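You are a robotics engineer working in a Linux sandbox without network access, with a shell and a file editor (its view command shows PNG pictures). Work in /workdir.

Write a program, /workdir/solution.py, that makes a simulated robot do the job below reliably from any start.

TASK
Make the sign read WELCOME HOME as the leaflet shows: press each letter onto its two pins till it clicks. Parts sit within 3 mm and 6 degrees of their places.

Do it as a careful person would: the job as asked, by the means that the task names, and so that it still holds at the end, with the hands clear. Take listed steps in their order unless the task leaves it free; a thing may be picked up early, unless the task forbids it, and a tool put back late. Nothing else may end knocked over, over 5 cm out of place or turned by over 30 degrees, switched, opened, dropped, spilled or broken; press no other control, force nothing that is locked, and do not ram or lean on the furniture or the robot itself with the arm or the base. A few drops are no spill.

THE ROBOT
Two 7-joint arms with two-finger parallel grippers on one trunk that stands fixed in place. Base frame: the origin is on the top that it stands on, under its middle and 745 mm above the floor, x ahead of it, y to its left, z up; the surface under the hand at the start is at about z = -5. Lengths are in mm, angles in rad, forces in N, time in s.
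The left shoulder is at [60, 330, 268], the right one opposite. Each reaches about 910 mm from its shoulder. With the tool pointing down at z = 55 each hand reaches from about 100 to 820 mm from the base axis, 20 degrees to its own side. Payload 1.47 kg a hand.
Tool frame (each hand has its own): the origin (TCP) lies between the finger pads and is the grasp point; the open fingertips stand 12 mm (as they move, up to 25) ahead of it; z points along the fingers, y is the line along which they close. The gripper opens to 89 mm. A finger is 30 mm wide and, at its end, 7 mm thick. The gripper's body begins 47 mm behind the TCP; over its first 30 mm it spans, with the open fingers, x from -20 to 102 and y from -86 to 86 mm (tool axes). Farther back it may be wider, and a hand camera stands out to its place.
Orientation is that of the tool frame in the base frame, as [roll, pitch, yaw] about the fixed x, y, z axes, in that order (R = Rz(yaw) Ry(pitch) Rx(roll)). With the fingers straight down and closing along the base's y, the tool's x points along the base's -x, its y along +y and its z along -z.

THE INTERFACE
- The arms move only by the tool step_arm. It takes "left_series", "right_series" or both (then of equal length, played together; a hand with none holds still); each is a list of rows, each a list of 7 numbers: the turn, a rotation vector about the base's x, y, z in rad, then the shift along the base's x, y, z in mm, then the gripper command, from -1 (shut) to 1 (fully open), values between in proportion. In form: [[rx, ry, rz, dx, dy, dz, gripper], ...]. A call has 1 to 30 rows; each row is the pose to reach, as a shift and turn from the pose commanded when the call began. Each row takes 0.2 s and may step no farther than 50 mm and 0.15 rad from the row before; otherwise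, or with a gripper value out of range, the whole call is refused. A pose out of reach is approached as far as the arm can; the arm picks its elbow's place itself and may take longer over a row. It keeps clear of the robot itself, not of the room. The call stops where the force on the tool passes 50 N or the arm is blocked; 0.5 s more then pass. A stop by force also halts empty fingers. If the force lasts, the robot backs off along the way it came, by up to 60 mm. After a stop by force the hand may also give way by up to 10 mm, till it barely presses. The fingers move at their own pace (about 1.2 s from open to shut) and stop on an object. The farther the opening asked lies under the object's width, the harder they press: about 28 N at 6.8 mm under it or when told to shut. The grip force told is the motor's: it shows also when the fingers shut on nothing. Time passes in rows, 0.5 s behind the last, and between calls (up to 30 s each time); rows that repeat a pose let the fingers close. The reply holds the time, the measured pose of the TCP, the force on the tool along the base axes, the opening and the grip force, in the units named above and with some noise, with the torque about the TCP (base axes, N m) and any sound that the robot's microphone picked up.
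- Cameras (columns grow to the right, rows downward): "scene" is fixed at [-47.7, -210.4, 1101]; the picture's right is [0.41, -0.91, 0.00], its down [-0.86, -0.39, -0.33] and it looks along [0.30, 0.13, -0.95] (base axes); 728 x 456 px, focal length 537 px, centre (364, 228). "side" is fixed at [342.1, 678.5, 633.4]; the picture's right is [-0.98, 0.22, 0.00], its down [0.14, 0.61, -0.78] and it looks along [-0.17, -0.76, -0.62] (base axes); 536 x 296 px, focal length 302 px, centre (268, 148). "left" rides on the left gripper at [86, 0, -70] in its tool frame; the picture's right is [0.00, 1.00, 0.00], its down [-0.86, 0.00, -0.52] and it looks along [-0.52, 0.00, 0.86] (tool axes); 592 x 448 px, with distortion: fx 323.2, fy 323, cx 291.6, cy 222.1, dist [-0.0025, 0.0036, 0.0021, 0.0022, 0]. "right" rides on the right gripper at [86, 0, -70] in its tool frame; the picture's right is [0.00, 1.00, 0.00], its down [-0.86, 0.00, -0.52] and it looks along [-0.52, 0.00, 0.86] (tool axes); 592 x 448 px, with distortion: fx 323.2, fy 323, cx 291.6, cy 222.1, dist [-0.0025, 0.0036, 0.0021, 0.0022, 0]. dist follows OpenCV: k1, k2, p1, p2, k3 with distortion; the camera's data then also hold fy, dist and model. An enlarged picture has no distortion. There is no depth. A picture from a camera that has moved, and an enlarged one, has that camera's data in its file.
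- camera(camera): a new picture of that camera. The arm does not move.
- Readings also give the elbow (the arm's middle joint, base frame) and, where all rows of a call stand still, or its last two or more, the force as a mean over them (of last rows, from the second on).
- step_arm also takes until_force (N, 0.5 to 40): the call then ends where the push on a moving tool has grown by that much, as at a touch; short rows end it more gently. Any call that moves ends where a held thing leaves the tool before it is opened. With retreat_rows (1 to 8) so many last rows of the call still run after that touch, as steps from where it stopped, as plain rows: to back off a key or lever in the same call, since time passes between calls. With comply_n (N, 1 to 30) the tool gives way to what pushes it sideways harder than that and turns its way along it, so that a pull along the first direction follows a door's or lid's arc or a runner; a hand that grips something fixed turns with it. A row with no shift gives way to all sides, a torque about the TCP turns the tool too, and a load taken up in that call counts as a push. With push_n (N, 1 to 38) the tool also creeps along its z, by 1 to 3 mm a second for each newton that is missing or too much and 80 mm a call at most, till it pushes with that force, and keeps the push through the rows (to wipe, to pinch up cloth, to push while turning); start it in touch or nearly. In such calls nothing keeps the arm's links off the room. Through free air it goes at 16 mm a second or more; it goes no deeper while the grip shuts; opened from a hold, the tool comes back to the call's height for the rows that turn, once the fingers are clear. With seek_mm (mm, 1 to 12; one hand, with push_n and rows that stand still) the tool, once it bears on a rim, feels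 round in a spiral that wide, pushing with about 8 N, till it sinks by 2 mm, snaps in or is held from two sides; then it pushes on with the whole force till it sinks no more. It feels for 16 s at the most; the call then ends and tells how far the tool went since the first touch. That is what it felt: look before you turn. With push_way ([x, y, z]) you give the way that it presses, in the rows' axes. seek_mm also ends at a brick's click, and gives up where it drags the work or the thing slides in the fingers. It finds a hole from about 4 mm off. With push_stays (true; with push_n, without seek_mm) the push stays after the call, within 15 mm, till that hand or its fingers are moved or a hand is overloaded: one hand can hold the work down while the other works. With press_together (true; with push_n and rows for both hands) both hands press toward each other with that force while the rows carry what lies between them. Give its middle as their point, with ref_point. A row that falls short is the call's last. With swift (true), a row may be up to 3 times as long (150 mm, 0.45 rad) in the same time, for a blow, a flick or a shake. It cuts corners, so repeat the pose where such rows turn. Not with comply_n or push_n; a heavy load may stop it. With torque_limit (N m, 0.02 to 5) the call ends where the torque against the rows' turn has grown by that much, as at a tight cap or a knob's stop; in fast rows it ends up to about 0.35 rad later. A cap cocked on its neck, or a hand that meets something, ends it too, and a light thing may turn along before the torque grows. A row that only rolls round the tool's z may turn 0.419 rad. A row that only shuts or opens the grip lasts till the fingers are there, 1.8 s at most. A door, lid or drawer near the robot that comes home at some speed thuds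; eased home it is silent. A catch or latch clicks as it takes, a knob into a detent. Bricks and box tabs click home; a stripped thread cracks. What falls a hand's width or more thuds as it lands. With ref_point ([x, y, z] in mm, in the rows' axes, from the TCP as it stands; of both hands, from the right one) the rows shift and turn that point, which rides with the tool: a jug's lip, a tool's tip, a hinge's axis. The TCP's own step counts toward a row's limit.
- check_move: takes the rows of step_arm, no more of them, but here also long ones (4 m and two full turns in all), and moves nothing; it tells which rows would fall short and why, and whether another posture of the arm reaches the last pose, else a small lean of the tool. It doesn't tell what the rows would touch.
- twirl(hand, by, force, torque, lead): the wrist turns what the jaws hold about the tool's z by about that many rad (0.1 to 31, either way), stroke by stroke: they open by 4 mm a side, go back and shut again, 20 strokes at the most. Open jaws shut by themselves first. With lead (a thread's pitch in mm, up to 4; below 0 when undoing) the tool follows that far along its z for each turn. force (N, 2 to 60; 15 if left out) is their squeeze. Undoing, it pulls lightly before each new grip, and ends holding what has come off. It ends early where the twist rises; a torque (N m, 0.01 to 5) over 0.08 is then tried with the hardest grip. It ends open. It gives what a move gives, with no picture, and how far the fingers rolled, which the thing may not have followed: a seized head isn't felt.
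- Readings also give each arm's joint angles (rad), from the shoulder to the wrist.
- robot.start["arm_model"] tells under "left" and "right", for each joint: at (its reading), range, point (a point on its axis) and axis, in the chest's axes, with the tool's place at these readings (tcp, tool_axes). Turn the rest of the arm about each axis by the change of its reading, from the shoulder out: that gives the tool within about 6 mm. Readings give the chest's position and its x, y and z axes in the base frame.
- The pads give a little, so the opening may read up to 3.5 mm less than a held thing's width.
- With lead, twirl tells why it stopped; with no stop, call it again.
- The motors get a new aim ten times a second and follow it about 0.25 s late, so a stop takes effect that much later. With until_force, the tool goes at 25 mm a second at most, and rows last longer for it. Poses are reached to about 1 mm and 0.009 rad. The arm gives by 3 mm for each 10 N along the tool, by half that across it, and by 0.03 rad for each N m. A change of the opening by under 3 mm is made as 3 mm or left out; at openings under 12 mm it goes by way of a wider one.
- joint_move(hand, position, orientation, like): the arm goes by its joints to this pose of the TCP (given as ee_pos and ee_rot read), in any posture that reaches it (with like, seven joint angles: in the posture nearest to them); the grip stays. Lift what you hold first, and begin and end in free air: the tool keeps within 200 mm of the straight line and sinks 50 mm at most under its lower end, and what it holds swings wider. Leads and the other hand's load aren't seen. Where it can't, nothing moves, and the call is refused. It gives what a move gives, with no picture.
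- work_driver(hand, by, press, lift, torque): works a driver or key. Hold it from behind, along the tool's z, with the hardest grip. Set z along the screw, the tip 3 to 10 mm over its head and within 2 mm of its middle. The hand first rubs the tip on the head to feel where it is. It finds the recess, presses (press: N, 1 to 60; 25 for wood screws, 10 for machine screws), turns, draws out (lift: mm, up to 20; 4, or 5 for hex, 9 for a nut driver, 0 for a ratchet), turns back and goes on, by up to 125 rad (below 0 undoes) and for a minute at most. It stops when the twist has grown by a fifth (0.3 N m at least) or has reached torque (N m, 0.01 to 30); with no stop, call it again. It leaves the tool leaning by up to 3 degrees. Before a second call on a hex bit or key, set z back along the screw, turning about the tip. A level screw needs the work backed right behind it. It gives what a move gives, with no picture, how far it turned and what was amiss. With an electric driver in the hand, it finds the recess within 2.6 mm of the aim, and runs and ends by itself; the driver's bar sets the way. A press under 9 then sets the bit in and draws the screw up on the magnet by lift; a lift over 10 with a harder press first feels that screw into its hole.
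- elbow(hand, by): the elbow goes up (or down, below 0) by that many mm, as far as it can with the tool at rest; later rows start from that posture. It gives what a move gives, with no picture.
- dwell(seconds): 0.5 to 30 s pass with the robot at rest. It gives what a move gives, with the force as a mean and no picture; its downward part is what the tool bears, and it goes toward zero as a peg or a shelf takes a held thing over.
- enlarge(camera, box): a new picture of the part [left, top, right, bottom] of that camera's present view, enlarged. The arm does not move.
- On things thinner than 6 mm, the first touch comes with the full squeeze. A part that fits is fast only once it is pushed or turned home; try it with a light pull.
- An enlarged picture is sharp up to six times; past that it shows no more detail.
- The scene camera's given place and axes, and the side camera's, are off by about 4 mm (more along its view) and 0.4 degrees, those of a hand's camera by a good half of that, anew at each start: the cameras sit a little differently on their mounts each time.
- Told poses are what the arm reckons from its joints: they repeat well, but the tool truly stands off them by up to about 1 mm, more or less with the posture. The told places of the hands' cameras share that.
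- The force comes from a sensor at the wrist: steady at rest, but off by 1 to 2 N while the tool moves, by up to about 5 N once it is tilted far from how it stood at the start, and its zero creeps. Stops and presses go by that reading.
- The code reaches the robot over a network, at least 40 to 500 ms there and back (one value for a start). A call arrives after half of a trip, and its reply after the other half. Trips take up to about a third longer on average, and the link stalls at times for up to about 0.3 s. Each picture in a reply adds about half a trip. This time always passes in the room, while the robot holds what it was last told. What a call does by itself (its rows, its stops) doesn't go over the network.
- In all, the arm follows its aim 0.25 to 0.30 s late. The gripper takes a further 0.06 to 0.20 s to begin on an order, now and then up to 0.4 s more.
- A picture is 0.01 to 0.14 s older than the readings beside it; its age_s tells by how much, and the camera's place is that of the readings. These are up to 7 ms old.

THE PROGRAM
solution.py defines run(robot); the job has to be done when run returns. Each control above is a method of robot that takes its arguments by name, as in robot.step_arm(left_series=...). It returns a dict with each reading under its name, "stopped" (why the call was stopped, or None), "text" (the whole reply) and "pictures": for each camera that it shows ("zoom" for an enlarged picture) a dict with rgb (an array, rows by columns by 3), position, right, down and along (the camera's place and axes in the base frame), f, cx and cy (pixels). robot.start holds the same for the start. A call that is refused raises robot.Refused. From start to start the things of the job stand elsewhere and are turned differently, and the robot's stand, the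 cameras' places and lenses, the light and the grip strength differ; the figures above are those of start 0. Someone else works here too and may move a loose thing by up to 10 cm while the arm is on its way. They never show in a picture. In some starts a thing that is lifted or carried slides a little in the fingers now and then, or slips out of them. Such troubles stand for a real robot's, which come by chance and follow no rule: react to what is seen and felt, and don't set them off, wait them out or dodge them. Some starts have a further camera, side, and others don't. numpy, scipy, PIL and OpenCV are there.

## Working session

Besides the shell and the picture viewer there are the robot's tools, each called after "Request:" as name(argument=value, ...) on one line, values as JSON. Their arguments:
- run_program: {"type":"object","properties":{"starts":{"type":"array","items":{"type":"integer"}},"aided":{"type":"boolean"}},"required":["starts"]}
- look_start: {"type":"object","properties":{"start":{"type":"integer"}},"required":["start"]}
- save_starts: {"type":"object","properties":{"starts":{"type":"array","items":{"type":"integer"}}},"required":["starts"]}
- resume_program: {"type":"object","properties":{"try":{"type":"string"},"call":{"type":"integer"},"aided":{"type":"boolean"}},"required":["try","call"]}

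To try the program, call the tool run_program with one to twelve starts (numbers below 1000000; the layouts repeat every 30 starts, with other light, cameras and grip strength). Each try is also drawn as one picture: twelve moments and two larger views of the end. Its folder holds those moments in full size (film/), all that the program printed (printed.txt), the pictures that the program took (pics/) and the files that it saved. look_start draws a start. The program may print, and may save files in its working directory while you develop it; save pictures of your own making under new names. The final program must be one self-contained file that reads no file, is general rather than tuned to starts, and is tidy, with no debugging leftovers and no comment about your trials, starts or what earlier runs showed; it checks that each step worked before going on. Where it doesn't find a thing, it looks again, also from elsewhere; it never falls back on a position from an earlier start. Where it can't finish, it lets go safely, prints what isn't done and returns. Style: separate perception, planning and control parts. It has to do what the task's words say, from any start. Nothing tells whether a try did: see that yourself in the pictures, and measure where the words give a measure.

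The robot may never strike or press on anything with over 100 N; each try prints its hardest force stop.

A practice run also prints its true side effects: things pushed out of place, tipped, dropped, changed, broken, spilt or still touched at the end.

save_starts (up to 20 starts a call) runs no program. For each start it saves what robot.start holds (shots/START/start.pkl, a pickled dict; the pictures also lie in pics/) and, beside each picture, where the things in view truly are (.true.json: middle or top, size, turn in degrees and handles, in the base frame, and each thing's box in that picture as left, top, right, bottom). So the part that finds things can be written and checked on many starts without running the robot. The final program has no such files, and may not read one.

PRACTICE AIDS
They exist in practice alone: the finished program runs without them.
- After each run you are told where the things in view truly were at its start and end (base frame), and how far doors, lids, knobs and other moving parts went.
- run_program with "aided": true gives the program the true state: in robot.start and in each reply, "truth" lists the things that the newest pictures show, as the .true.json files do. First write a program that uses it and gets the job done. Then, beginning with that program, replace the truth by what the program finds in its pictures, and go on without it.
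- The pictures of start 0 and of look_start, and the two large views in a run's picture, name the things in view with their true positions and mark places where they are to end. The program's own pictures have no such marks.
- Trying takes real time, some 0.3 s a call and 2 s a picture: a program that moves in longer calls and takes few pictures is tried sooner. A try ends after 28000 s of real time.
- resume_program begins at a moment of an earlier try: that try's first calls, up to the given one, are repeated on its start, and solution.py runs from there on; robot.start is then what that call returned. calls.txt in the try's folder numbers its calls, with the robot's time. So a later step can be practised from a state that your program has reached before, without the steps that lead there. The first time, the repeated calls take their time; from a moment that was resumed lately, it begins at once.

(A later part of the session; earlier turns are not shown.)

```bash
cd /workdir && cat src/30_plan.py
```

```text
# ======================================================================================
# Planning
# ======================================================================================

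def postures(hand, pose, spare=0.07):
    """Postures that reach a pose, sampled along the last joint's range."""
    pose = mirror_pose(hand, pose) @ inverse(TOOL_AT_ZERO)
    upper, fore = JOINT_POINTS[3], JOINT_POINTS[4] - JOINT_POINTS[3]
    q7 = np.arange(-3.0, 3.0, 0.025)
    wrist = pose[:3, :3] @ rot_z(-q7)
    reach = apply(pose, JOINT_POINTS[6]) - SHOULDER + wrist @ (JOINT_POINTS[5] - JOINT_POINTS[6])
    length = np.linalg.norm(reach, axis=1)
    ahead, hinge, found = reach / length[:, None], wrist[:, :, 1], []
    with np.errstate(invalid="ignore", divide="ignore"):
        q4 = np.arccos((length ** 2 - upper @ upper - fore @ fore) / (2 * np.sqrt(upper @ upper * (fore @ fore))))
        q4 += np.arctan2(upper[0], upper[2]) - np.arctan2(fore[0], fore[2])
        bent = upper + rot_y(q4) @ fore
        slant = np.arctan2(bent[:, 0], bent[:, 2])
        along = (hinge * ahead).sum(1)
        across = hinge - along[:, None] * ahead
        size = np.linalg.norm(across, axis=1, keepdims=True)
        cosine = -(along / np.tan(q4 - slant))[:, None] / size
        for swing, side in itertools.product((1, -1), repeat=2):
            out = (cosine * across + swing * np.sqrt(1 - cosine ** 2) * np.cross(ahead, across)) / size
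            arm = np.stack([out, np.cross(ahead, out), ahead], -1) @ rot_y(-slant)
            rest = (arm @ rot_y(q4)).transpose(0, 2, 1) @ wrist
            found.append(np.c_[np.arctan2(side * arm[:, 1, 2], side * arm[:, 0, 2]), side * np.arccos(arm[:, 2, 2]),
                               np.arctan2(side * arm[:, 2, 1], -side * arm[:, 2, 0]), q4,
                               np.arctan2(-rest[:, 0, 1], rest[:, 1, 1]),
                               np.arctan2(-rest[:, 2, 0], rest[:, 2, 2]), q7])
    found = np.concatenate(found)
    return found[room_to_turn(found).min(1) > spare]


def room_to_turn(joints):
    return np.minimum(joints - JOINT_RANGE[:, 0], JOINT_RANGE[:, 1] - joints)


def strain(joints):
    """How awkward postures are: a swung elbow, a twisted wrist, joints near their ends."""
    swing = link_frames(joints)[3][0][:, 2, 1]
    near_ends = np.maximum(0.35 - room_to_turn(joints), 0).sum(1)
    return 3 * np.abs(swing) + 0.7 * np.abs(joints[:, 2]) + 2 * np.abs(joints[:, 4]) + 8 * near_ends


def agility(joints):
    """How far a posture is from one in which the tool cannot move in some direction."""
    poses = tool_poses("right", joints + np.r_[np.zeros((1, 7)), 1e-4 * np.eye(7)])
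    rates = [np.r_[(pose - poses[0])[:3, 3] / 400, turn_between(poses[0], pose)] for pose in poses[1:]]
    return 1e4 * np.linalg.svd(rates, compute_uv=False)[-1]


def figure(joints):
    """Where the elbow, the wrist and the hand's camera stand; much alike for postures that look alike."""
    frames = link_frames(joints)
    marks = ((1, (0, 20, 0)), (3, (52, -60, 293)), (5, (-25, -100, 635)), (7, (-187, 0, 812)))
    return np.concatenate([frames[link][0] @ point + frames[link][1] for link, point in marks], 1)


def unlikeness(these, those):
    """For each pair of postures, about how far the arm's parts stand apart."""
    return spatial.distance.cdist(figure(np.atleast_2d(these)), figure(np.atleast_2d(those)))


def gaps(centres, radii, others, other_radii):
    """For each set of spheres, the least gap to the other spheres."""
    squares = ((centres ** 2).sum(-1)[..., None] + (others ** 2).sum(-1)[..., None, :]
               - 2 * centres @ np.swapaxes(others, -1, -2))
    return (np.sqrt(np.maximum(squares, 0)) - radii[:, None] - other_radii).min((1, 2))


class Room:
    """The free space of one arm while the other one stands still."""

    SELF_MARGIN, MAST_MARGIN, ARM_MARGIN, WALL_MARGIN = 6.0, 4.0, 20.0, 25.0
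    LINK_MARGIN, FINGER_MARGIN, LEAFLET_MARGIN = 8.0, 1.0, 5.0

    def __init__(self, hand, world, other_joints, without=()):
        self.hand, self.level, self.to_table = hand, world.table[2, 3], inverse(world.table)
        self.robot = np.r_[MAST_SPHERES + (0, 0, 0, self.MAST_MARGIN),
                           standing_spheres(OTHER[hand], other_joints) + (0, 0, 0, self.ARM_MARGIN)]
        self.feet = np.r_[OWN_FOOT, OTHER_FOOT] * (*MIRROR[hand], 1)
        self.leaflet = world.leaflet_body()
        self.walls = np.concatenate(world.walls())
        self.low_things = world.low_things(without)
        self.pin_tops = apply(world.board, world.free_pins() + (0, 0, PIN_HEIGHT - 2.5))

    def clearance(self, joints, riding):
        """For each posture, the room to spare round the arm, and that round the fingertips and their load."""
        centres, radii = arm_spheres(self.hand, joints, riding)

        def links(first, beyond=None):
            part = slice(LINK_STARTS[first], beyond and LINK_STARTS[beyond])
            return centres[:, part], radii[part]

        arm, tips = self.space_round(*links(2))
        to_itself = np.minimum(gaps(*links(5), *links(0, 3)), gaps(*links(7), *links(3, 6))) - self.SELF_MARGIN
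        return np.min([arm, to_itself, self.space_to_feet(*links(6))], 0), tips

    def space_to_feet(self, centres, radii):
        return gaps(centres, radii, self.feet[:, :3], self.feet[:, 3])

    def space_round(self, centres, radii):
        """For each set of spheres, the room to spare round the thick ones, and that round the slim ones."""
        ground = centres[..., 2] - self.level
        low = ground - radii < 80
        points = centres[low]
        to_pins = np.maximum(points[:, None] - self.pin_tops, (-np.inf, -np.inf, 0))
        ground[low] = np.min([ground[low], np.linalg.norm(to_pins, axis=2).min(1, initial=99.0) - 2.5]
                             + [distance_to(thing, points) for thing in self.low_things], 0)
        ground, slim = ground - radii, radii < 10
        spare = [gaps(centres, radii, self.robot[:, :3], self.robot[:, 3]),
                 (distance_to(self.leaflet, centres) - radii).min(1) - self.LEAFLET_MARGIN,
                 ((centres @ self.walls[:, :3].T - self.walls[:, 3]).min(2) - radii).min(1) - self.WALL_MARGIN,
                 ground[:, ~slim].min(1) - self.LINK_MARGIN]
        return np.min(spare, 0), ground[:, slim].min(1) - self.FINGER_MARGIN

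    def straying(self, joints):
        """For each posture, how far the tool is from the low space over the table in which letters are carried."""
        places = apply(self.to_table, tool_poses(self.hand, joints)[:, :3, 3])
        return np.maximum(places[:, 2] - 200, 4 * (np.abs(places[:, :2]) + 70 - TABLE_HALF).max(1))

    def takes_hand(self, poses, riding):
        """Whether there is room for the hand alone in all of the poses."""
        spheres = np.array([apply(pose, riding[:, :3]) for pose in poses]), riding[:, 3]
        return self.space_to_feet(*spheres).min() > 0 and np.min(self.space_round(*spheres)) > 0

    def stance(self, poses, opening, near=None):
        """The best way to take the tool along a short run of poses, or None.

        With `near`, the arm has to begin in about that posture.
        """
        riding = hand_spheres(opening)
        if not self.takes_hand(poses, riding):
            return None
        chain = [postures(self.hand, poses[0])]
        if near is not None:
            jumps = unlikeness(near, chain[0])[0]
            chain[0] = chain[0][jumps == jumps.min(initial=120.0)]
        else:
            chain[0] = chain[0][strain(chain[0]).argsort()]
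            chain[0] = chain[0][np.sort(np.unique((chain[0] / 0.3).round(), axis=0, return_index=True)[1])]
        for pose in poses[1:]:
            options = postures(self.hand, pose) if len(chain[0]) else []
            if not len(options):
                return None
            jumps = spatial.distance.cdist(chain[-1], options)
            jumps = np.minimum(jumps, np.where(np.abs(chain[-1][:, 1:2]) < 0.2, unlikeness(chain[-1], options) / 200, 9))
            chain = [part[jumps.min(1) < 0.6] for part in chain + [options[jumps.argmin(1)]]]
        costs = np.max([strain(part) for part in chain], 0)
        order, best = costs.argsort(), None
        for batch in np.split(order, range(1, len(order), 12)):
            if not len(batch) or best and best.cost < costs[batch[0]] + 0.1:
                break
            joints = np.concatenate([part[batch] for part in chain])
            arm, tips = (spare.reshape(len(chain), -1).min(0) for spare in self.clearance(joints, riding))
            totals = np.where(np.minimum(arm, tips) > 0, costs[batch] + 6 * np.maximum(1 - arm / 20, 0) ** 2, np.inf)
            if totals.min() < (best.cost if best else np.inf):
                best = Stance(self.hand, poses, chain[0][batch[totals.argmin()]], float(totals.min()))
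        return best

    def sees(self, joints, points):
        """Which points the hand's camera has in clear view from a posture."""
        camera = tool_poses(self.hand, joints[None])[0] @ CAMERA_MOUNT
        local, rays = apply(inverse(camera), points), points - camera[:3, 3]
        spheres = np.r_[self.robot, standing_spheres(self.hand, joints)] - (*camera[:3, 3], 0)
        spheres = spheres[np.linalg.norm(spheres[:, :3], axis=1) > 65]
        shares = np.clip(rays @ spheres[:, :3].T / (rays ** 2).sum(1, keepdims=True), 0, 1)
        passing = np.linalg.norm(shares[..., None] * rays[:, None] - spheres[:, :3], axis=2) - spheres[:, 3]
        trail = camera[:3, 3] + np.linspace(0, 1, 20)[:, None, None] * rays
        return ((np.abs(local[:, :2]) + 30 < local[:, 2:] * CAMERA_FIELD).all(1) & (passing > 25 * shares).all(1)
                & (distance_to(self.leaflet, trail).min(0) > 10) & (-rays[:, 2] > 0.6 * np.linalg.norm(rays, axis=1)))


@dataclass
class Stance:
    """A run of tool poses, and the posture in which the arm begins it."""
    hand: str
    poses: list
    joints: np.ndarray
    cost: float


class Router:
    """Finds postures between which an arm can move its joints evenly without touching anything."""

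    SPARE = 10.0
    # Changes of posture that keep an upright tool upright.
    UPRIGHT_MOVES = np.array([(0.5, 0, 0, 0, 0, 0, 0), (0, 0.3, 0, 0, 0, -0.3, 0),
                              (0, 0, 0, 0.3, 0, -0.3, 0), (0, 0, 0, 0, 0, 0, 1.2)])
    random = np.random.default_rng(0)

    def __init__(self, room, riding, start, goal, laden=False, care=0):
        """A `laden` tool stays low over the table if it can. With more `care`, the route has shorter legs."""
        self.room, self.riding, self.ends, self.care = room, riding, np.array([start, goal]), care
        self.end_spare = np.minimum(*room.clearance(self.ends, riding)) - 1.0
        self.leeway = max(0.0, room.straying(self.ends).max() + 15) if laden else np.inf

    def route(self):
        direct = (self.level_route(lift, taut) for lift in (0, 40, 110, 260)[self.care // 2:] for taut in (0, 1, 0.5, 1.6))
        route = next((route for route in direct if all(map(self.free, route, route[1:]))), None)
        for freedom in (0.03, 0.15, 0.4):
            route = route or self.search(freedom)
            if route:
                route = self.shorten(route)
                return [stop for a, b in zip(route, route[1:]) for stop in self.legs(a, b)]
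            self.leeway = 3 * self.leeway + 120
        raise Trouble("no free way for the arm")

    def free(self, a, b):
        count = 2 + int(np.abs(b - a) @ (60, 60, 40, 40, 20, 20, 8))
        steps = np.linspace(a, b, count)
        if self.room.straying(steps).max() > self.leeway:
            return False
        for joints in (steps[::-8], steps):
            away = np.linalg.norm(joints[:, None] - self.ends, axis=2)
            needed = np.minimum(self.SPARE, (self.end_spare + 25 * away).min(1))
            if (np.minimum(*self.room.clearance(joints, self.riding)) < needed).any():
                return False
        return True

    def level_route(self, lift, taut):
        """A route on which the tool keeps `lift` above its height, on the joints' arc or pulled `taut` toward its chord."""
        shares = np.linspace(0, 1, 6)[slice(None) if lift else slice(1, -1), None]
        between = self.ends[0] + shares * (self.ends[1] - self.ends[0])
        first, last = tool_poses(self.room.hand, self.ends)[:, :3, 3]
        route = [self.ends[0]]
        for joints, pose, on_chord in zip(between, tool_poses(self.room.hand, between), first + shares * (last - first)):
            pose[:3, 3] += (on_chord - pose[:3, 3]) * (taut, taut, 1) + (0, 0, lift)
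            options = postures(self.room.hand, pose)
            jumps = np.linalg.norm(options - joints, axis=1)
            route.append(options[jumps.argmin()] if jumps.min(initial=9.0) < 0.5 + lift / 200 + taut / 2 else joints)
        return route + [self.ends[1]]

    def search(self, freedom):
        """Grows a random tree from either end until the two meet; the more `freedom`, the more the tool may tilt."""
        trees = [[[end]] for end in self.ends]
        for count in range(700):
            grown, other = trees[count % 2], trees[1 - count % 2]
            aim = self.ends[0] + self.random.random() * (self.ends[1] - self.ends[0])
            aim = grown[self.random.integers(len(grown))][-1] if count % 4 < 2 else aim
            aim = aim + self.random.normal(size=4) @ self.UPRIGHT_MOVES + self.random.normal(0, freedom, 7)
            if self.grow(grown, np.clip(aim, *(JOINT_RANGE + (0.1, -0.1)).T), self.random.uniform(0.1, 0.9)):
                while self.grow(other, grown[-1][-1], 0.4):
                    if np.allclose(other[-1][-1], grown[-1][-1]):
                        return (grown[-1] + other[-1][-2::-1])[::1 - 2 * (count % 2)]
        return None

    def grow(self, tree, aim, stride):
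        """Lengthens the tree's nearest branch by a stride toward a posture, if that way is free."""
        branch = tree[np.linalg.norm([path[-1] for path in tree] - aim, axis=1).argmin()]
        tip = branch[-1] + (aim - branch[-1]) * stride / max(stride, np.linalg.norm(aim - branch[-1]))
        if not self.free(branch[-1], tip):
            return False
        tree.append(branch + [tip])
        return True

    def shorten(self, route):
        kept, at = [route[0]], 0
        while at < len(route) - 1:
            at = next(k for k in range(len(route) - 1, at, -1) if k == at + 1 or self.free(route[at], route[k]))
            kept.append(route[at])
        return kept

    def legs(self, a, b):
        """Stops up to b, so close that the tool keeps near the straight line and the robot finds each posture."""
        places = tool_poses(self.room.hand, np.linspace(a, b, 13))[:, :3, 3]
        bulge = np.linalg.norm(places - np.linspace(places[0], places[-1], 13), axis=1).max()
        stride = np.abs(b - a)[:6].max() * (1 + self.care)
        if bulge < 120 and places[:, 2].min() > places[[0, -1], 2].min() - 30 and stride < max(0.2, 18 * agility(b) ** 2):
            return [b]
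        middle = max((a + share * (b - a) for share in (0.5, 0.35, 0.65)), key=lambda stop: min(agility(stop), 0.25))
        return self.legs(a, middle) + self.legs(middle, b)


@dataclass(frozen=True, eq=False)
class Hold:
    """A way to hold a letter: `tool` is the tool's pose in the letter's frame."""
    shape: Shape
    hand: str
    grip: Grip
    tool: np.ndarray
    cost: float
    play: float

    @property
    def wide(self):
        """The opening with which the fingers come down round the letter."""
        return self.grip.width + self.play + 12 * self.grip.in_notch

    @property
    def loose(self):
        """The opening with which they let go of it."""
        return self.grip.width + 7


def ways_to_hold(shape):
    """Each grip with either hand, either way round, more or less aslant, and deep or shallow."""
    slants = [(0.0, 0.0, 0.0)] + [(side * lean, side * offset, cost) for side in (1, -1) for lean, offset, cost
                                  in ((0.2, -2.4, 1.5), (0.4, -4.0, 3.0), (0.5, 4.0, 4.5))]
    bites = ((13.0, 14.0, 0.0), (10.5, 14.0, 0.7), (13.0, 7.0, 1.2), (10.5, 7.0, 1.9), (7.0, 7.0, 3.0))
    holds = []
    for hand, grip, flip, (lean, offset, slant_cost), (depth, play, bite_cost) in itertools.product(
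            HANDS, shape.grips, (0, np.pi), slants, bites):
        if not lean or depth > 10 and not grip.in_notch:
            tips = shift(grip.x, grip.y, 15 * abs(np.sin(lean)) - depth, flip + grip.yaw) @ shift(x=offset)
            tool = tips @ turn((0, lean, 0)) @ shift(z=finger_reach(grip.width)) @ FINGERS_DOWN
            holds.append(Hold(shape, hand, grip, tool, grip.cost + slant_cost + bite_cost, play))
    return sorted(holds, key=lambda hold: hold.cost)


HOLDS = {shape: ways_to_hold(shape) for shape in SHAPES.values()}


class Planner:
    """Chooses letters, holds, stances and places to look from. The idle arm is taken to be parked."""

    CARRY_HEIGHT, ENTRY_HEIGHT = 52.0, 23.0
    REGRIP_COST = 4.0

    def __init__(self, world, joints):
        self.world = world
        self.penalties = {}
        self.parking = {hand: self.parking_posture(Room(hand, world, joints[OTHER[hand]])) for hand in HANDS}

    def room(self, hand, *without):
        return Room(hand, self.world, self.parking[OTHER[hand]], without)

    @staticmethod
    def parking_posture(room):
        stances = []
        for outward in (1.2, 0.9, 0.6, 0.3, 0.0, -0.3, -0.6):
            pose = shift(*SHOULDER[:2], 0, -outward) @ shift(250, 0, 300) @ FINGERS_DOWN
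            stance = room.stance([mirror_pose(room.hand, pose)], FULL_OPENING)
            if stance:
                stances.append((stance.cost - outward / 2, stance.joints))
        if not stances:
            raise Trouble("no room to park an arm")
        return min(stances, key=lambda option: option[0])[1]

    def shun(self, hold):
        self.penalties[hold] = self.penalties.get(hold, 0.0) + 2.5

    def table_stance(self, room, hold, pose, opening, near=None):
        """For taking a letter that lies in a pose, or for laying it down there."""
        tool = pose @ hold.tool
        return room.stance([tool @ shift(z=-share * self.CARRY_HEIGHT) for share in (1, 0.5, 0)], opening, near)

    def hover_pose(self, tool, hold, slot):
        """From here the camera sees the slot's pins just ahead of the letter in the fingers."""
        def slopes(points):
            rays = points - CAMERA_MOUNT[:3, 3]
            return rays[:, 0] / rays[:, 2]

        raised = shift(z=self.CARRY_HEIGHT - BOARD_THICKNESS) @ tool
        eye, tips = (raised @ CAMERA_MOUNT)[:3, 3], apply(self.world.board, slot.pins + (0, 0, PIN_HEIGHT))
        edge = slopes(apply(inverse(hold.tool), at_height(hold.shape.outline, -LETTER_THICKNESS))).max()
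        for slope in np.arange(-0.3, -0.05, 0.02):
            ray = raised[:3, :3] @ (slope, 0, 1)
            hover = shift(*(tips.mean(0) - eye - ray * (tips[0, 2] - eye[2]) / ray[2])) @ raised
            if slopes(apply(inverse(hover), tips)).min() > edge + 0.08:
                break
        return hover

    def board_stance(self, room, hold, slot):
        """For putting a held letter on its pins."""
        if tilt_of(hold.tool) > 0.3 or not hold.grip.firm:
            return None
        tools = [self.world.seat(slot) @ shift(yaw=yaw) @ hold.tool for yaw in slot.shape.fits]
        runs = [[self.hover_pose(tool, hold, slot), shift(z=self.ENTRY_HEIGHT) @ tool, shift(z=3) @ tool] for tool in tools]
        stances = [room.stance(poses, hold.loose) for poses in runs]
        return min(filter(None, stances), key=lambda stance: stance.cost, default=None)

    def press_stance(self, slot, share, hand):
        """For pressing on a mounted letter with shut fingers, so far along the line between its pins."""
        first, second = slot.shape.holes
        spot = self.world.seat(slot) @ shift(*(first + share * (second - first)), 0, np.arctan2(*(second - first)[::-1]))
        for lean in (0.0, 0.25, -0.25):
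            options = []
            for room, yaw in itertools.product(map(lambda side: self.room(side, slot), HANDS), np.arange(8) * np.pi / 4):
                tips = spot @ shift(yaw=yaw)
                if share in (0, 1) or not lean and abs(np.sin(yaw)) < 0.1:
                    tool = tips @ turn((0, lean, 0)) @ shift(-15 * np.sign(lean), 0, finger_reach(0.0)) @ FINGERS_DOWN
                    stance = room.stance([shift(z=height) @ tool for height in (36, 2)], 0.0)
                    if stance:
                        options.append((stance.cost + abs(np.sin(yaw)) + 2 * (room.hand != hand), stance))
            if options:
                return min(options, key=lambda option: option[0])[1]
        return None

    def mounting_costs(self, slot):
        """What it takes to put the slot's letter on in each hold, leaving out those not worth it."""
        rooms, costs = {hand: self.room(hand, *self.world.loose_of(slot.shape)) for hand in HANDS}, {}
        for hold in HOLDS[slot.shape]:
            if 0.5 * hold.cost < min(costs.values(), default=np.inf) + 0.4 * self.REGRIP_COST:
                stance = self.board_stance(rooms[hold.hand], hold, slot)
                if stance:
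                    costs[hold] = stance.cost + 0.5 * hold.cost + self.penalties.get(hold, 0.0)
        if not costs:
            raise Trouble("its pins are out of reach")
        return costs

    def pick(self, slot):
        """The cheapest (cost, letter, hold, stance) that gets a letter on its way to a slot, or None."""
        mounting = self.mounting_costs(slot)
        least = min(mounting.values())
        onward = {hold: hold.cost + self.penalties.get(hold, 0.0) + min(mounting.get(hold, np.inf) - least, self.REGRIP_COST)
                  for hold in HOLDS[slot.shape]}
        best = None
        for letter in self.world.loose:
            if letter.shape is slot.shape:
                rooms = {hand: self.room(hand, letter) for hand in HANDS}
                distance = apart(letter.pose, self.world.seat(slot)) / 500 if self.world.on_table(letter.pose) else -50
                for hold in sorted(onward, key=onward.get):
                    if best and best[0] < distance + onward[hold]:
                        break
                    stance = self.table_stance(rooms[hold.hand], hold, letter.pose, hold.wide)
                    if stance and (not best or distance + onward[hold] + stance.cost < best[0]):
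                        best = (distance + onward[hold] + stance.cost, letter, hold, stance)
        return best

    def free_spots(self, hands):
        """Bare spots of the table, those first that lie near the board and that the hands reach with ease."""
        world = self.world
        spots = at_height(world.cells[~world.unseen, :2], world.table[2, 3] + LETTER_THICKNESS)
        space = np.min([distance_to(thing, spots) for thing in world.low_things() + [world.leaflet_body()]], 0)
        space = np.minimum(space, (TABLE_HALF - np.abs(apply(inverse(world.table), spots)[:, :2])).min(1))
        costs = np.linalg.norm(spots - world.board[:3, 3], axis=1) / 300 + np.maximum(70 - space, 0) / 20
        for hand in hands:
            reach = np.linalg.norm((spots - SHOULDER * MIRROR[hand])[:, :2], axis=1)
            costs += np.maximum(np.abs(reach - 420) - 150, 0) / 25
        chosen = []
        for k in costs.argsort():
            if space[k] > 44 and all(np.linalg.norm(spots[k] - spot) > 50 for spot in chosen):
                chosen.append(spots[k])
        return chosen[:16]

    def lay_down(self, hold, slot=None):
        """(pose, stance) for laying a held letter on the table, so that it can go on to a slot from there."""
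        mounting = self.mounting_costs(slot) if slot else {}
        takers = sorted((taker for taker in mounting if taker.play > 10), key=mounting.get)[:4]
        rooms, best = {hand: self.room(hand) for hand in HANDS}, (np.inf, None, None)
        for rank, spot in enumerate(self.free_spots({hold.hand} | {taker.hand for taker in takers[:1]})):
            if best[0] < 0.6 + 0.3 * rank:
                break
            for yaw in np.arange(8) * np.pi / 4:
                pose = shift(*spot, yaw)
                stance = self.table_stance(rooms[hold.hand], hold, pose, hold.loose)
                if stance and stance.cost < best[0]:
                    nexts = [(taker, self.table_stance(rooms[taker.hand], taker, pose, taker.wide)) for taker in takers]
                    costs = [found.cost + 3 * (mounting[taker] - mounting[takers[0]]) for taker, found in nexts if found]
                    best = min(best, (stance.cost + min(costs, default=np.inf if slot else 0.0), pose, stance),
                               key=lambda option: option[0])
        if best[1] is None:
            raise Trouble("no bare spot to lay it on")
        return best[1:]

    def viewpoints(self, target, points, weights, distance, hands=HANDS):
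        """Stances from which a hand's camera looks at a target, those first that show most of the points."""
        options = []
        for room in map(self.room, hands):
            for yaw, slant in grid(np.arange(8) * np.pi / 4, (0.15, 0.5)):
                tool = (shift(*target, yaw + yaw_of(self.world.board)) @ shift(np.sin(slant) * distance, 0, np.cos(slant) * distance)
                        @ FINGERS_DOWN @ shift(*-CAMERA_MOUNT[:3, 3]))
                stance = room.stance([tool], FULL_OPENING)
                share = weights @ room.sees(stance.joints, points) / weights.sum() if stance else 0.0
                if share > 0:
                    options.append((0.06 * stance.cost + 0.1 * slant - share, stance))
        return [stance for _, stance in sorted(options, key=lambda option: option[0])]
```

```bash
cd /workdir && cat src/20_view.py src/23_letters.py dev/extra.py dev/lg.sh dev/show.py dev/ed.py
```

```text
# ======================================================================================
# Perception
# ======================================================================================

BALL = np.concatenate([at_height(circle(np.cos(a), 12), np.sin(a)) for a in np.linspace(-1.3, 1.3, 7)])
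WARMTH, COOLNESS, PALENESS = (1, 0, -1), (-1, 0, 1), (-1, 0, 2)
OPPONENTS = np.float32([(5, 5, 5), (15, 0, -15)]).T


class View:
    """A picture with its camera. The camera's frame has x to the right and z along the view."""

    def __init__(self, picture, spheres=(), correction=None):
        self.rgb = np.asarray(picture["rgb"], np.float32)
        axes = np.column_stack([picture["right"], picture["down"], picture["along"]])
        self.pose = make_pose(Rotation.from_matrix(axes).as_matrix(), picture["position"])
        if correction is not None:
            self.pose = self.pose @ correction
        self.eye = self.pose[:3, 3]
        self.focal = float(picture["f"])
        self.centre = np.array([picture["cx"], picture["cy"]], float) - 0.5
        self.size = np.array(self.rgb.shape[1::-1])
        if "dist" in picture:
            lens, plain = (np.array([[self.focal, 0, self.centre[0]], [0, fy, self.centre[1]], [0, 0, 1]])
                           for fy in (picture["fy"], self.focal))
            self.rgb = cv2.undistort(self.rgb, lens, np.array(picture["dist"], float), None, plain)
        self.light = cv2.GaussianBlur(self.rgb, (0, 0), 0.7).min(2)
        self.colour = np.sqrt(cv2.GaussianBlur(self.rgb, (0, 0), 0.7)) @ OPPONENTS
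        self.hidden = np.zeros(self.rgb.shape[:2], np.uint8)
        for sphere in spheres:
            if (sphere[:3] - self.eye) @ self.pose[:3, 2] > sphere[3] + 15:
                self.hide(sphere[:3] + BALL * (sphere[3] + 0.006 * np.linalg.norm(sphere[:3] - self.eye)))

    def hide(self, corners):
        """Marks what lies behind a convex body as unseen."""
        depths = (corners - self.eye) @ self.pose[:3, 2] - 12.0
        ahead = depths > 0
        cuts = [a + (b - a) * near / (near - far) for b, far in zip(corners[~ahead], depths[~ahead])
                for a, near in zip(corners[ahead], depths[ahead])]
        if ahead.any():
            outline = self.project(np.vstack([corners[ahead], *cuts])).round().astype(np.int32)
            cv2.fillConvexPoly(self.hidden, cv2.convexHull(outline), 1)

    def shows(self, points, border=2.0):
        pixels = self.project(points)
        return self.holds(pixels, border) & (sample(self.hidden, pixels) == 0)

    def tone(self, weights):
        """A weighted sum of the channels' logarithms; NaN where the view is hidden."""
        tone = np.log(cv2.GaussianBlur(self.rgb, (0, 0), 0.8) + 6) @ np.float32(weights)
        return np.where(self.hidden > 0, np.nan, tone)

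    def project(self, points):
        local = (np.asarray(points, float) - self.eye) @ self.pose[:3, :3]
        pixels = self.centre + self.focal * local[..., :2] / np.maximum(local[..., 2:], 1.0)
        return np.where(local[..., 2:] > 1.0, np.clip(pixels, -2e4, 2e4), -2e4)

    def scale(self, point):
        """Pixels to the millimetre at a point."""
        return self.focal / max(1.0, (point - self.eye) @ self.pose[:3, 2])

    def on_plane(self, pixels, z):
        rays = at_height((np.asarray(pixels, float) - self.centre) / self.focal, 1.0) @ self.pose[:3, :3].T
        return self.eye + rays * (z - self.eye[2]) / np.minimum(rays[..., 2:], -1e-3)

    def holds(self, pixels, border=2.0):
        return ((pixels >= border) & (pixels <= self.size - 1 - border)).all(-1)


def sample(image, pixels):
    return ndimage.map_coordinates(image, [pixels[..., 1], pixels[..., 0]], order=1, mode="nearest")


def find_edges(image, pixels, normals, reach):
    """Offset and steepness of the edge near each pixel, along its normal.

    In a grey picture an edge is a fall in brightness, in a coloured one any change.
    """
    steps = np.arange(-np.ceil(reach) - 1, np.ceil(reach) + 1.1, 0.5)
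    lines = pixels[:, None] + steps[None, :, None] * normals[:, None]
    profiles = np.array([sample(channel, lines) for channel in np.atleast_3d(image).transpose(2, 0, 1)])
    falls = ndimage.gaussian_filter1d(profiles, 1.2, order=1, mode="nearest") * -2
    fall = falls[0] if len(falls) == 1 else np.linalg.norm(falls, axis=0)
    peaks = (fall[:, 1:-1] >= fall[:, :-2]) & (fall[:, 1:-1] > fall[:, 2:])
    merit = peaks * fall[:, 1:-1] * np.exp(-(steps[1:-1] / reach) ** 2)
    rows, best = np.arange(len(pixels)), merit.argmax(1) + 1
    before, at, after = (fall[rows, best + k] for k in (-1, 0, 1))
    fraction = np.clip(0.5 * (after - before) / np.maximum(2 * at - before - after, 1e-6), -1, 1)
    return steps[best] + 0.5 * fraction, np.where(merit.max(1) > 0, at, 0.0)


def moved(pose, change):
    """A pose turned about its own origin and shifted, both in base axes."""
    return make_pose(Rotation.from_rotvec(change[3:6]).as_matrix() @ pose[:3, :3], pose[:3, 3] + change[:3])


def fit_edges(view, image, pose, edges, spread, reaches):
    """Fits a body's pose to edges in a picture.

    edges(pose) gives the points, tangents and outward directions of the edges that show from
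    there. spread is how far each of the pose's six figures is expected to be off. Returns the
    pose and the share of the edges that the picture bears out.
    """
    start, change, support = pose, np.zeros(7), 0.0
    stiffness = np.diag(1.0 / np.r_[spread, 0.3] ** 2)
    for reach in reaches:
        points, tangents, outward = edges(pose)
        pixels = view.project(apply(pose, points))
        along = view.project(apply(pose, points + 0.1 * tangents)) - pixels
        normals = along[:, ::-1] * (1, -1) / np.maximum(np.linalg.norm(along, axis=1, keepdims=True), 1e-9)
        away = view.project(apply(pose, points + 0.1 * outward)) - pixels
        normals *= np.sign((normals * away).sum(1, keepdims=True))
        offsets, steepness = find_edges(image, pixels, normals, reach)
        shown = view.shows(apply(pose, points))
        steepness *= shown
        clear = np.clip(steepness / max(4.0, 0.5 * np.percentile(steepness, 75)), 0, 1)
        slopes = np.ones((len(points), 7))
        for k, step in enumerate(np.eye(6) * 1e-3):
            slopes[:, k] = ((view.project(apply(moved(pose, step), points)) - pixels) * normals).sum(1) * 1e3
        step = np.zeros(7)
        for width in (1.0, 0.5, 0.25, 0.25):
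            miss = offsets - change[6] - slopes @ step
            weights = clear ** 2 / (1 + (miss / (width * reach)) ** 2) ** 2 / (0.3 * reach) ** 2
            step = np.linalg.solve(slopes.T * weights @ slopes + stiffness,
                                   slopes.T * weights @ (offsets - change[6]) - stiffness @ change)
        change += step
        pose = moved(start, change)
        tolerance = 0.6 + 0.15 * view.scale(pose[:3, 3])
        support = np.sum((np.abs(miss) < tolerance) & (clear > 0.25)) / (0.6 * shown.sum() + 0.4 * len(shown))
    return pose, support


def fit_letter(view, shape, pose, spread, fingers=(), any_edge=False):
    """Refines a letter's pose that is right to about 3 mm.

    Between fingers, its face is no brighter than its sides, so its lower edges count on the near side.
    With any_edge it may stand against brighter things, but the pose has to be right to about 1 mm.
    """
    points, normals = shape.rims(1.0)
    on_hole = np.linalg.norm(points[:, None, :2] - shape.holes, axis=2).min(1) < HOLE_RADIUS + 0.1

    def edges(now):
        eye = apply(inverse(now), view.eye)
        facing = np.where(on_hole, 0.0, ((eye - points) * normals).sum(1) / abs(eye[2]))
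        rim, usable = points, (facing < 0.02) | (facing > 0.15)
        if fingers:
            rim = points - np.outer(facing > 0.15, (0, 0, LETTER_THICKNESS))
            rays = rim + np.linspace(0, 1, 7)[:, None, None] * (eye - rim) * LETTER_THICKNESS / abs(eye[2])
            usable &= (facing < 0.02) | ~shape.covers(rays[1:]).any(0)
            for finger in fingers:
                usable &= distance_to(finger, apply(now, rays)).min(0) > 1.2
        return rim[usable], np.cross((0, 0, 1), normals[usable]), normals[usable]

    scale = view.scale(pose[:3, 3])
    reaches = [max(2.0, scale * mm) for mm in (3, 2.1, 1.2, 0.7, 0.5)[2 * any_edge:]]
    return fit_edges(view, view.colour if any_edge else view.light, pose, edges, spread, reaches)


CELL, WINDOW = 2.0, 41


def edge_templates(kinds, ray):
    """For each (shape, pose), the inward normals of its outline as seen along a ray, on a coarse level grid."""
    templates = np.zeros((len(kinds), WINDOW, WINDOW, 2), np.float32)
    for template, (shape, pose) in zip(templates, kinds):
        points, normals = shape.rims(1.0, holes=False)
        flatten = pose[:2, :2] - np.outer(ray[:2], pose[2, :2]) / ray[2]
        cells = np.clip(np.round(points[:, :2] @ flatten.T / CELL).astype(int) + WINDOW // 2, 0, WINDOW - 1)
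        inward = -normals[:, :2] @ np.linalg.pinv(flatten)
        np.add.at(template, tuple(cells.T), inward / np.linalg.norm(inward, axis=1, keepdims=True) / len(points))
    return kinds, templates.transpose(0, 3, 1, 2).reshape(len(kinds), -1)


def turns_of(shape):
    return [shift(yaw=yaw) for yaw in np.radians(np.arange(0, 360 / len(shape.fits), 6))]


FLAT_TEMPLATES = edge_templates([(shape, pose) for shape in SHAPES.values() for pose in turns_of(shape)], (0, 0, 1))
TILTS = [turn(vector) for vector in at_height(np.r_[[(0, 0)], circle(0.3, 6), circle(0.55, 10)])]


def letter_candidates(view, plane, half, kinds, templates, keep=3, least=0.45):
    """Spots in a level rectangle that look like letters, each with its likeliest shapes and poses."""
    xs, ys = (np.arange(-h - CELL * (WINDOW // 2), h + CELL * (WINDOW // 2), CELL) for h in half)
    points = apply(plane, at_height(grid(xs, ys))).reshape(len(xs), len(ys), 3)
    pixels = view.project(points).astype(np.float32)
    blur = np.clip(0.6 * view.scale(view.on_plane(view.size / 2, plane[2, 3])), 0.4, 4.0)
    white = np.log(cv2.GaussianBlur(view.rgb, (0, 0), blur).min(2) + 10)
    white = cv2.remap(white, pixels, None, cv2.INTER_LINEAR, borderMode=cv2.BORDER_REPLICATE)
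    shown = cv2.remap(1 - view.hidden, pixels, None, cv2.INTER_NEAREST)
    strokes = (cv2.morphologyEx(white, cv2.MORPH_TOPHAT, np.ones((17, 17), np.uint8)) > 0.3) * shown
    crowded = cv2.blur(strokes.astype(np.float32), (25, 25)) > 0.22
    slopes = np.array(np.gradient(cv2.GaussianBlur(white, (0, 0), 0.6)))
    slopes *= shown / np.sqrt((slopes ** 2).sum(0) + 0.05 ** 2)
    windows = np.lib.stride_tricks.sliding_window_view(slopes, (2, WINDOW, WINDOW))[0]
    cells = np.argwhere(crowded[WINDOW // 2:-(WINDOW // 2), WINDOW // 2:-(WINDOW // 2)])
    scores = np.zeros((len(cells), len(templates)), np.float32)
    for first in range(0, len(cells), 1000):
        part = cells[first:first + 1000]
        scores[first:first + 1000] = windows[part[:, 0], part[:, 1]].reshape(len(part), -1) @ templates.T
    spots, peaks, candidates = points[tuple((cells + WINDOW // 2).T)], scores.max(1), []
    while peaks.max(initial=0) > least and len(candidates) < 40:
        near = np.linalg.norm(spots - spots[peaks.argmax()], axis=1) < 14
        peaks[near] = 0
        guesses = []
        for k in np.argsort(-scores[near].max(0))[:14 * keep]:
            shape, pose = kinds[k]
            pose = shift(*spots[near][scores[near, k].argmax()], yaw_of(plane)) @ pose
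            if len(guesses) < keep and all(
                    shape is not other or angle_between(shape.nearest_fit(pose, taken), taken) > 0.3
                    for other, taken in guesses):
                guesses.append((shape, pose))
        candidates.append(guesses)
    return candidates


@dataclass(eq=False)
class Letter:
    shape: Shape
    pose: np.ndarray
    support: float = 1.0
    detail: float = 0.0


def find_letters(view, plane, half):
    """The letters whose upper faces lie in a level rectangle."""
    found = []
    for guesses in letter_candidates(view, plane, half, *FLAT_TEMPLATES):
        if any(apart(guesses[0][1], other.pose) < 30 and other.support > 0.9 for other in found):
            continue
        fits = [Letter(shape, *fit_letter(view, shape, pose, (6, 6, 2, 0.01, 0.01, 0.1)), view.scale(pose[:3, 3]))
                for shape, pose in guesses]
        found.append(max(fits, key=lambda letter: letter.support))
    return distinct(letter for letter in found if letter.support > 0.78)


def fit_freely(view, shape, pose):
    """A letter near a pose, at whatever height and tilt."""
    for _ in range(2):
        pose, support = fit_letter(view, shape, pose, (12, 12, 12, 0.15, 0.15, 0.15))
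    return Letter(shape, pose, support, view.scale(pose[:3, 3]))


def find_fallen_letters(view, shape, spots):
    """The letters of one shape that lie or lean within 40 mm of the given spots."""
    kinds, found = [(shape, tilt @ pose) for tilt in TILTS for pose in turns_of(shape)], []
    for spot in spots[view.shows(spots)]:
        for guesses in letter_candidates(view, shift(*spot), (42, 42), *edge_templates(kinds, spot - view.eye), 5, 0.5):
            found += [fit_freely(view, *guess) for guess in guesses]
    return distinct(letter for letter in found if letter.support > 0.7)


def distinct(letters):
    """Of letters seen in one place, the one that the picture bears out best."""
    kept = []
    for letter in sorted(letters, key=lambda letter: -letter.support):
        if all(apart(letter.pose, other.pose) > 30 for other in kept):
            kept.append(letter)
    return kept


def find_held_letter(view, shape, tool, opening, expected):
    """The pose of the letter in the fingers, which may have slid or swung from where it is expected."""
    fingers = [box(tool @ shift(0, side * (opening / 2 + 4), finger_reach(opening) - 25), (15, 4, 25))
               for side in (-1, 1)]
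    slides = sorted(grid((0, -5, 5, -10, 10), (0, 4, -4, 8), (0, -0.25, 0.25)), key=lambda s: np.abs(s) @ (1, 0.8, 20))
    best = (expected, 0.0)
    for x, z, swing in slides:
        guess = moved(expected, np.r_[tool[:3, :3] @ (x, 0, z), swing * tool[:3, 1]])
        for any_edge in (False, False, True):
            guess, support = fit_letter(view, shape, guess, (4, 4, 4, 0.07, 0.07, 0.05), fingers, any_edge)
        best = max(best, (guess, support), key=lambda fit: fit[1])
        if best[1] > 0.88:
            break
    return best


import pickle as _pk, os as _os, builtins as _b, time as _t
np.set_printoptions(precision=2,suppress=True,linewidth=200)
_now=[0]
_log=open('log.txt','w');_t0=_t.time()
def print(*a):
    if str(a[0]).startswith('Trouble'): a=(a[0][13:].replace('letter ','',1).replace(' of WELCOME','w').replace(' of HOME','h'),_now[0])
    _b.print(*a,file=_log,flush=True)
    s=' '.join(map(str,a))
    if not s.startswith((' ','SLOT','board','locate')) or any(k in s for k in ('NO CLICK','hand on','arm on')): _b.print(s[:130])
def _dump(job):
    w,a=job.world,job.arms;l=a.load
    st=dict(t=a.reading['time_s'],w={k:getattr(w,k) for k in ('table','leaflet','board')},unseen=np.packbits(w.unseen),
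        loose=[(x.shape.name,x.pose,x.support,x.detail) for x in w.loose],filled=[SLOTS.index(s) for s in w.filled],clicked=[SLOTS.index(s) for s in job.clicked],
        asked=dict(a.asked),load=l and (l.shape.name,l.hand,l.shape.grips.index(l.grip),l.tool,l.cost,l.play),q={h:a.joints(h) for h in HANDS},sounds=a.sounds)
    with open('states.pkl','ab') as f: _pk.dump(st,f)
def _restore(job,folder,t):
    with open(folder+'/states.pkl','rb') as f:
        try:
            while True:
                s=_pk.load(f)
                if s['t']<=t+.01: st=s
        except EOFError: pass
    w,a=job.world,job.arms
    for k,v in st['w'].items(): setattr(w,k,v)
    w.unseen=np.unpackbits(st['unseen'])[:len(w.cells)]>0
    w.loose=[Letter(SHAPES[n],*r) for n,*r in st['loose']];w.filled=[SLOTS[i] for i in st['filled']];job.clicked={SLOTS[i] for i in st['clicked']}
    a.asked=st['asked'];l=st['load'];a.sounds=st['sounds']
    a.load=l and Hold(SHAPES[l[0]],l[1],SHAPES[l[0]].grips[l[2]],*l[3:])
    return st
_init,_call=Job.__init__,Arms.call
def _init2(self,robot): _init(self,robot);self.arms.job=self
def _call2(self,*a,**k):
    _dump(self.job)
    try: return _call(self,*a,**k)
    finally: _now[0]=self.reading['time_s']
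Job.__init__,Arms.call=_init2,_call2
def resumed(robot,name):
    robot.start=_pk.load(open(f'/workdir/runs/{name}/start.pkl','rb'));_pk.dump(robot.start,open('start.pkl','wb'))
    r=robot.dwell(seconds=.5)
    job=Job(robot);job.arms.reading=r
    _restore(job,f'/workdir/runs/{name}',r['time_s']-.5);return job
_run=run
def run(robot):
    if robot.start.get('time_s',1)==0:
        _pk.dump(robot.start,open('start.pkl','wb'));_run(robot)
    else:
        job=resumed(robot,open('/workdir/dev/resume.txt').read().strip());job.work();job.put_away()
    print('real',round(_t.time()-_t0),'cpu',round(_t.process_time()))
#!/bin/bash
# lg.sh run from_pattern lines
grep -v "   jm\|^left_\|^right_\|^chest\|joints allow" /workdir/runs/$1/log.txt | sed -n "/$2/,\$p" | cut -c1-${4:-170} | head -${3:-50}
from lib import *
# show.py run:time[:n] ...  pictures nearest to those times, with the world's letters drawn in
ims=[]
for a in sys.argv[1:]:
    run,t0=a.split(':');S=states(run)
    for t0 in t0.split(','):
        t,n,f=min(shots(run),key=lambda s:abs(s[0]-float(t0)));cam=f.split('_')[-1]
        st=[s for s in S if s['t']<t][-1];h=cam if cam in HANDS else st['load'][1] if cam=='zoom' and st['load'] else None
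        v=View(pic(f),correction=corr(run,h) if h else None);im=bgr(v);w=world_of(st)
        for l in w.loose: draw(im,v,l.shape,l.pose)
        for s in w.filled: draw(im,v,s.shape,w.seat(s),(0,255,0))
        cv2.putText(im,f'{run} {t} call {n}',(5,14),0,.45,(0,0,255),1);ims.append(im);print(t,n,f)
mont(ims,min(3,len(ims)))
def sub(path,a,b,cnt=1):
    path='/workdir/src/'+path;s=open(path).read()
    assert s.count(a)>=1,(path,a[:60])
    open(path,'w').write(s.replace(a,b) if cnt==0 else s.replace(a,b,cnt))
def between(path,a,b,new):
    path='/workdir/src/'+path;s=open(path).read();i=s.index(a);j=s.index(b,i) if b else len(s)
    open(path,'w').write(s[:i]+new+s[j:])
```

```bash
cd /workdir && cat dev/lib.py; ls runs | tail -14; for r in runs/017_start*; do echo "== $r"; grep -h "REFUSED" $r/log.txt | sed 's/\[[^]]*\]//g' | cut -c1-220 | sort | uniq -c | sort -rn | head -4; done
```

```text
import pickle,glob,json,time,sys,os
exec(compile(''.join(open(f).read() for f in sorted(glob.glob('/workdir/src/*.py'))),'/workdir/dev/all.py','exec'))
open('/workdir/dev/all.py','w').write(''.join(open(f).read() for f in sorted(glob.glob('/workdir/src/*.py'))))
np.set_printoptions(precision=2,suppress=True,linewidth=200)
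def start(s): return pickle.load(open(f'/workdir/shots/{s}/start.pkl','rb'))
def truth(s):
    th={}
    for f in glob.glob(f'/workdir/shots/{s}/pics/*.true.json'):
        for t in json.load(open(f))['things']: th[(t['name'],tuple(t['centre']))]=t
    o={'letters':[]}
    for t in th.values():
        x,y,_=t['centre'];z=t['foot_top_z'][0];a=np.radians(t['yaw'])
        if 'letter' in t['name']: o['letters'].append((t['name'][7].upper(),shift(x,y,z+16,a)))
        elif 'board' in t['name']: o['board']=shift(x,y,z+16,a)
        else: o['leaflet']=shift(x,y,z,a)
    return o
def mont(ims,nc,path='/workdir/dev/m.png',sc=1):
    H=max(i.shape[0] for i in ims);W=max(i.shape[1] for i in ims);nr=(len(ims)+nc-1)//nc
    o=np.zeros((nr*H,nc*W,3),np.uint8)
    for k,i in enumerate(ims): o[k//nc*H:k//nc*H+i.shape[0],k%nc*W:k%nc*W+i.shape[1]]=i if i.ndim==3 else i[...,None]
    cv2.imwrite(path,cv2.resize(o,None,fx=sc,fy=sc,interpolation=cv2.INTER_AREA))
def bgr(v): return np.ascontiguousarray(v.rgb[...,::-1].astype(np.uint8))
def poly(im,v,P,c=(0,0,255)): cv2.polylines(im,[np.round(v.project(P)*16).astype(np.int32)],True,c,1,cv2.LINE_AA,4)
def toolp(d,h): return make_pose(Rotation.from_euler('xyz',d[h+'_ee_rot']).as_matrix(),d[h+'_ee_pos'])
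def err(a,b,m=360): return np.r_[a[:2,3]-b[:2,3],(np.degrees(yaw_of(a)-yaw_of(b))+m/2)%m-m/2]
def views(d):
    S=robot_spheres(d)
    return {c:View(p,S,mount_correction(p,toolp(d,c),88.9)[0] if c in HANDS else None) for c,p in d['pictures'].items()}
def draw(im,v,sh,F,c=(0,0,255)):
    poly(im,v,apply(F,at_height(sh.outline)),c)
    for h in sh.holes: poly(im,v,apply(F,at_height(circle(2.5)+h)),c)
def pic(path):
    p=json.load(open(path+'.json'));p['rgb']=cv2.imread(path+'.png')[...,::-1].copy();return p
def states(run):
    o=[]
    with open(f'/workdir/runs/{run}/states.pkl','rb') as f:
        try:
            while True: o.append(pickle.load(f))
        except EOFError: pass
    return o
def shots(run):
    """(time, call number, path) of every picture that the program took"""
    calls=[l.split() for l in open(f'/workdir/runs/{run}/calls.txt')]
    calls=[(float(c[1]),int(c[0])) for c in calls if c[3] in('camera','enlarge')]
    files=sorted((f[:-4] for f in glob.glob(f'/workdir/runs/{run}/pics/*.png') if '/000_' not in f),key=lambda f:int(os.path.basename(f).split('_')[0]))
    return [(t,n,f) for (t,n),f in zip(calls[-len(files):],files)]
_corr={}
def corr(run,h):
    if (run,h) not in _corr:
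        d=pickle.load(open(f'/workdir/runs/{run}/start.pkl','rb'));_corr[run,h]=mount_correction(d['pictures'][h],toolp(d,h),88.9)[0]
    return _corr[run,h]
def cam_tool(p): return View(p).pose@inverse(CAMERA_MOUNT)
def held_cases(run):
    S=states(run)
    for t,n,f in shots(run):
        if f.endswith('zoom'):
            k=max(i for i,s in enumerate(S) if s['t']<t);l0,l1=S[k-1]['load'],S[k]['load']
            if l0: yield t,n,f,l0,l1,S[k]
def world_of(st):
    w=World(st['w']['table'],st['w']['leaflet'],st['w']['board']);w.loose=[Letter(SHAPES[n],*r) for n,*r in st['loose']];w.filled=[SLOTS[i] for i in st['filled']]
    u=np.unpackbits(st['unseen'])[:len(w.cells)]>0
    w.unseen=u if len(u)==len(w.cells) else np.zeros(len(w.cells),bool)
    return w
015_start9
016_start22
017_start1
017_start11
017_start13
017_start17
017_start21
017_start24
017_start25
017_start28
017_start3
017_start6
017_start7
017_start9
== runs/017_start1
    100   REFUSED   0.33889072568930534 the robot refused a move: it found no way there; nothing moved
     50   REFUSED   0.3388911019416934 the robot refused a move: it found no way there; nothing moved
     45   REFUSED   0.3389083778385084 the robot refused a move: it found no way there; nothing moved
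== runs/017_start11
     90   REFUSED   0.2829659658495451 the robot refused a move: it found no way there; nothing moved
== runs/017_start13
== runs/017_start17
== runs/017_start21
== runs/017_start24
== runs/017_start25
== runs/017_start28
== runs/017_start3
== runs/017_start6
== runs/017_start7
== runs/017_start9
     30   REFUSED   0.34965989616856996 the robot refused a move: it found no way there; nothing moved
      1   REFUSED   0.4363809472617184 the robot refused a move: it found no way there; nothing moved
      1   REFUSED   0.272176068670136 the robot refused a move: it found no way there; nothing moved
```

```bash
cd /workdir && for r in runs/017_start*; do echo "== $r"; grep -v "^left_\|^right_\|^chest\|joints allow" $r/log.txt | grep -B4 "slipped out" | grep -v "^--" | cut -c1-150 | grep " pick\|slipped\|STOP\|jm" ; done | head -120
```

```text
== runs/017_start1
  STOP 146.1 stopped (left hand): the held thing left the tool; the commanded pose is now the measured one
L (3w): it slipped out of the fingers. 146.1
   jm left [400. 336.  77.] [-0.01 -0.14 -0.02  2.69  0.05  0.6   0.6 ] off 4.0 dq 1.95 t 376.7
  STOP 379.0 stopped (left hand): the held thing left the tool; the commanded pose is now the measured one
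C (4w): it slipped out of the fingers. 379.0
== runs/017_start11
  STOP 383.4 stopped (right hand): the held thing left the tool; the commanded pose is now the measured one
E (7w): it slipped out of the fingers. 383.4
== runs/017_start13
== runs/017_start17
== runs/017_start21
   jm right [ 177. -503.   74.] [ 0.21 -0.38 -0.83  2.82  2.43 -0.59  1.6 ] off 5.0 dq 0.17 t 50.0
  STOP 50.9 stopped (right hand): the held thing left the tool; the commanded pose is now the measured one
W (1w): it slipped out of the fingers. 50.9
== runs/017_start24
== runs/017_start25
  STOP 360.7 stopped (left hand): the held thing left the tool; the commanded pose is now the measured one
E (7w): it slipped out of the fingers. 360.7
   jm left [463.  66. 187.] [ 1.34 -0.16 -0.6   2.55  1.34 -0.06 -1.74] off 2.0 dq 0.12 t 490.9
   jm left [441.   1. 183.] [ 1.34 -0.08 -0.53  2.49  1.16  0.07 -1.58] off 3.0 dq 0.17 t 492.0
  STOP 493.6 stopped (left hand): the held thing left the tool; the commanded pose is now the measured one
O (2h): it slipped out of the fingers. 493.6
   jm left [436. 348. 218.] [-0.03 -0.3  -0.03  2.38  0.01  1.06 -0.27] off 1.0 dq 1.17 t 710.0
  STOP 711.6 stopped (left hand): the held thing left the tool; the commanded pose is now the measured one
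O (2h): it slipped out of the fingers. 711.6
== runs/017_start28
== runs/017_start3
   jm right [   4. -473.   34.] [-2.   -0.32 -0.06  3.    0.09  0.86 -0.05] off 6.0 dq 0.22 t 39.3
   jm right [   2. -462.   57.] [-2.07 -0.47 -0.05  3.01  0.08  1.01 -0.87] off 8.0 dq 0.84 t 41.0
   jm right [  81. -509.   57.] [-1.45 -0.49 -0.06  3.02  0.02  0.86 -1.3 ] off 7.0 dq 0.57 t 42.6
  STOP 44.6 stopped (right hand): the held thing left the tool; the commanded pose is now the measured one
W (1w): it slipped out of the fingers. 44.6
   jm left [119.  16.  70.] [ 1.46 -0.01 -0.25  2.56  0.4   0.9   0.6 ] off 3.0 dq 1.33 t 514.8
  STOP 523.0 stopped in row 4 (left hand): the held thing left the tool; the commanded pose is now the measured one
H (1h): it slipped out of the fingers. 523.0
== runs/017_start6
== runs/017_start7
   jm right [130. -38.  70.] [ 1.44 -0.26 -0.12  2.84 -0.06  0.57  2.4 ] off 3.0 dq 0.32 t 33.9
   jm right [238. 172. 111.] [ 1.3   0.35 -0.06  1.95 -0.02  0.85  2.54] off 3.0 dq 0.89 t 35.8
  STOP 37.6 stopped (right hand): the held thing left the tool; the commanded pose is now the measured one
W (1w): it slipped out of the fingers. 37.6
  STOP 140.9 stopped (left hand): the held thing left the tool; the commanded pose is now the measured one
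E (2w): it slipped out of the fingers. 140.9
== runs/017_start9
  STOP 214.5 stopped in row 1 (right hand): the held thing left the tool; the commanded pose is now the measured one
O (5w): it slipped out of the fingers. 214.5
   jm left [115. 171. 263.] [ 1.24 -0.89  0.51  2.65 -0.2   1.68 -0.46] off 2.0 dq 2.25 t 551.6
   jm left [-260.  351.  230.] [ 1.91 -0.35  1.03  2.18  0.41  1.61 -0.76] off 4.0 dq 0.67 t 554.1
  STOP 557.1 stopped (left hand): the held thing left the tool; the commanded pose is now the measured one
M (3h): it slipped out of the fingers. 557.1
   jm right [ -6. -89. 297.] [ 1.59 -1.03  0.06  2.66  0.24  1.32  0.99] off 7.0 dq 1.53 t 825.3
   jm right [ -52. -203.  211.] [ 2.43 -0.54 -0.19  2.58 -0.    1.66  1.22] off 15.0 dq 0.86 t 827.0
   jm right [-176. -148.  104.] [ 2.5   0.07  0.06  2.34 -0.11  1.27  0.26] off 1.0 dq 0.93 t 828.8
  STOP 830.9 stopped (right hand): the held thing left the tool; the commanded pose is now the measured one
E (4h): it slipped out of the fingers. 830.9
   jm right [ 257. -208.  275.] [ 0.57 -0.83 -0.02  2.56  0.    1.46 -0.6 ] off 3.0 dq 1.74 t 1524.0
   jm right [ -84. -173.  250.] [ 2.3  -0.86 -0.03  2.64  0.02  1.47 -1.22] off 11.0 dq 1.74 t 1526.7
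  STOP 1528.0 stopped (right hand): the held thing left the tool; the commanded pose is now the measured one
E (4h): it slipped out of the fingers. 1528.0
```

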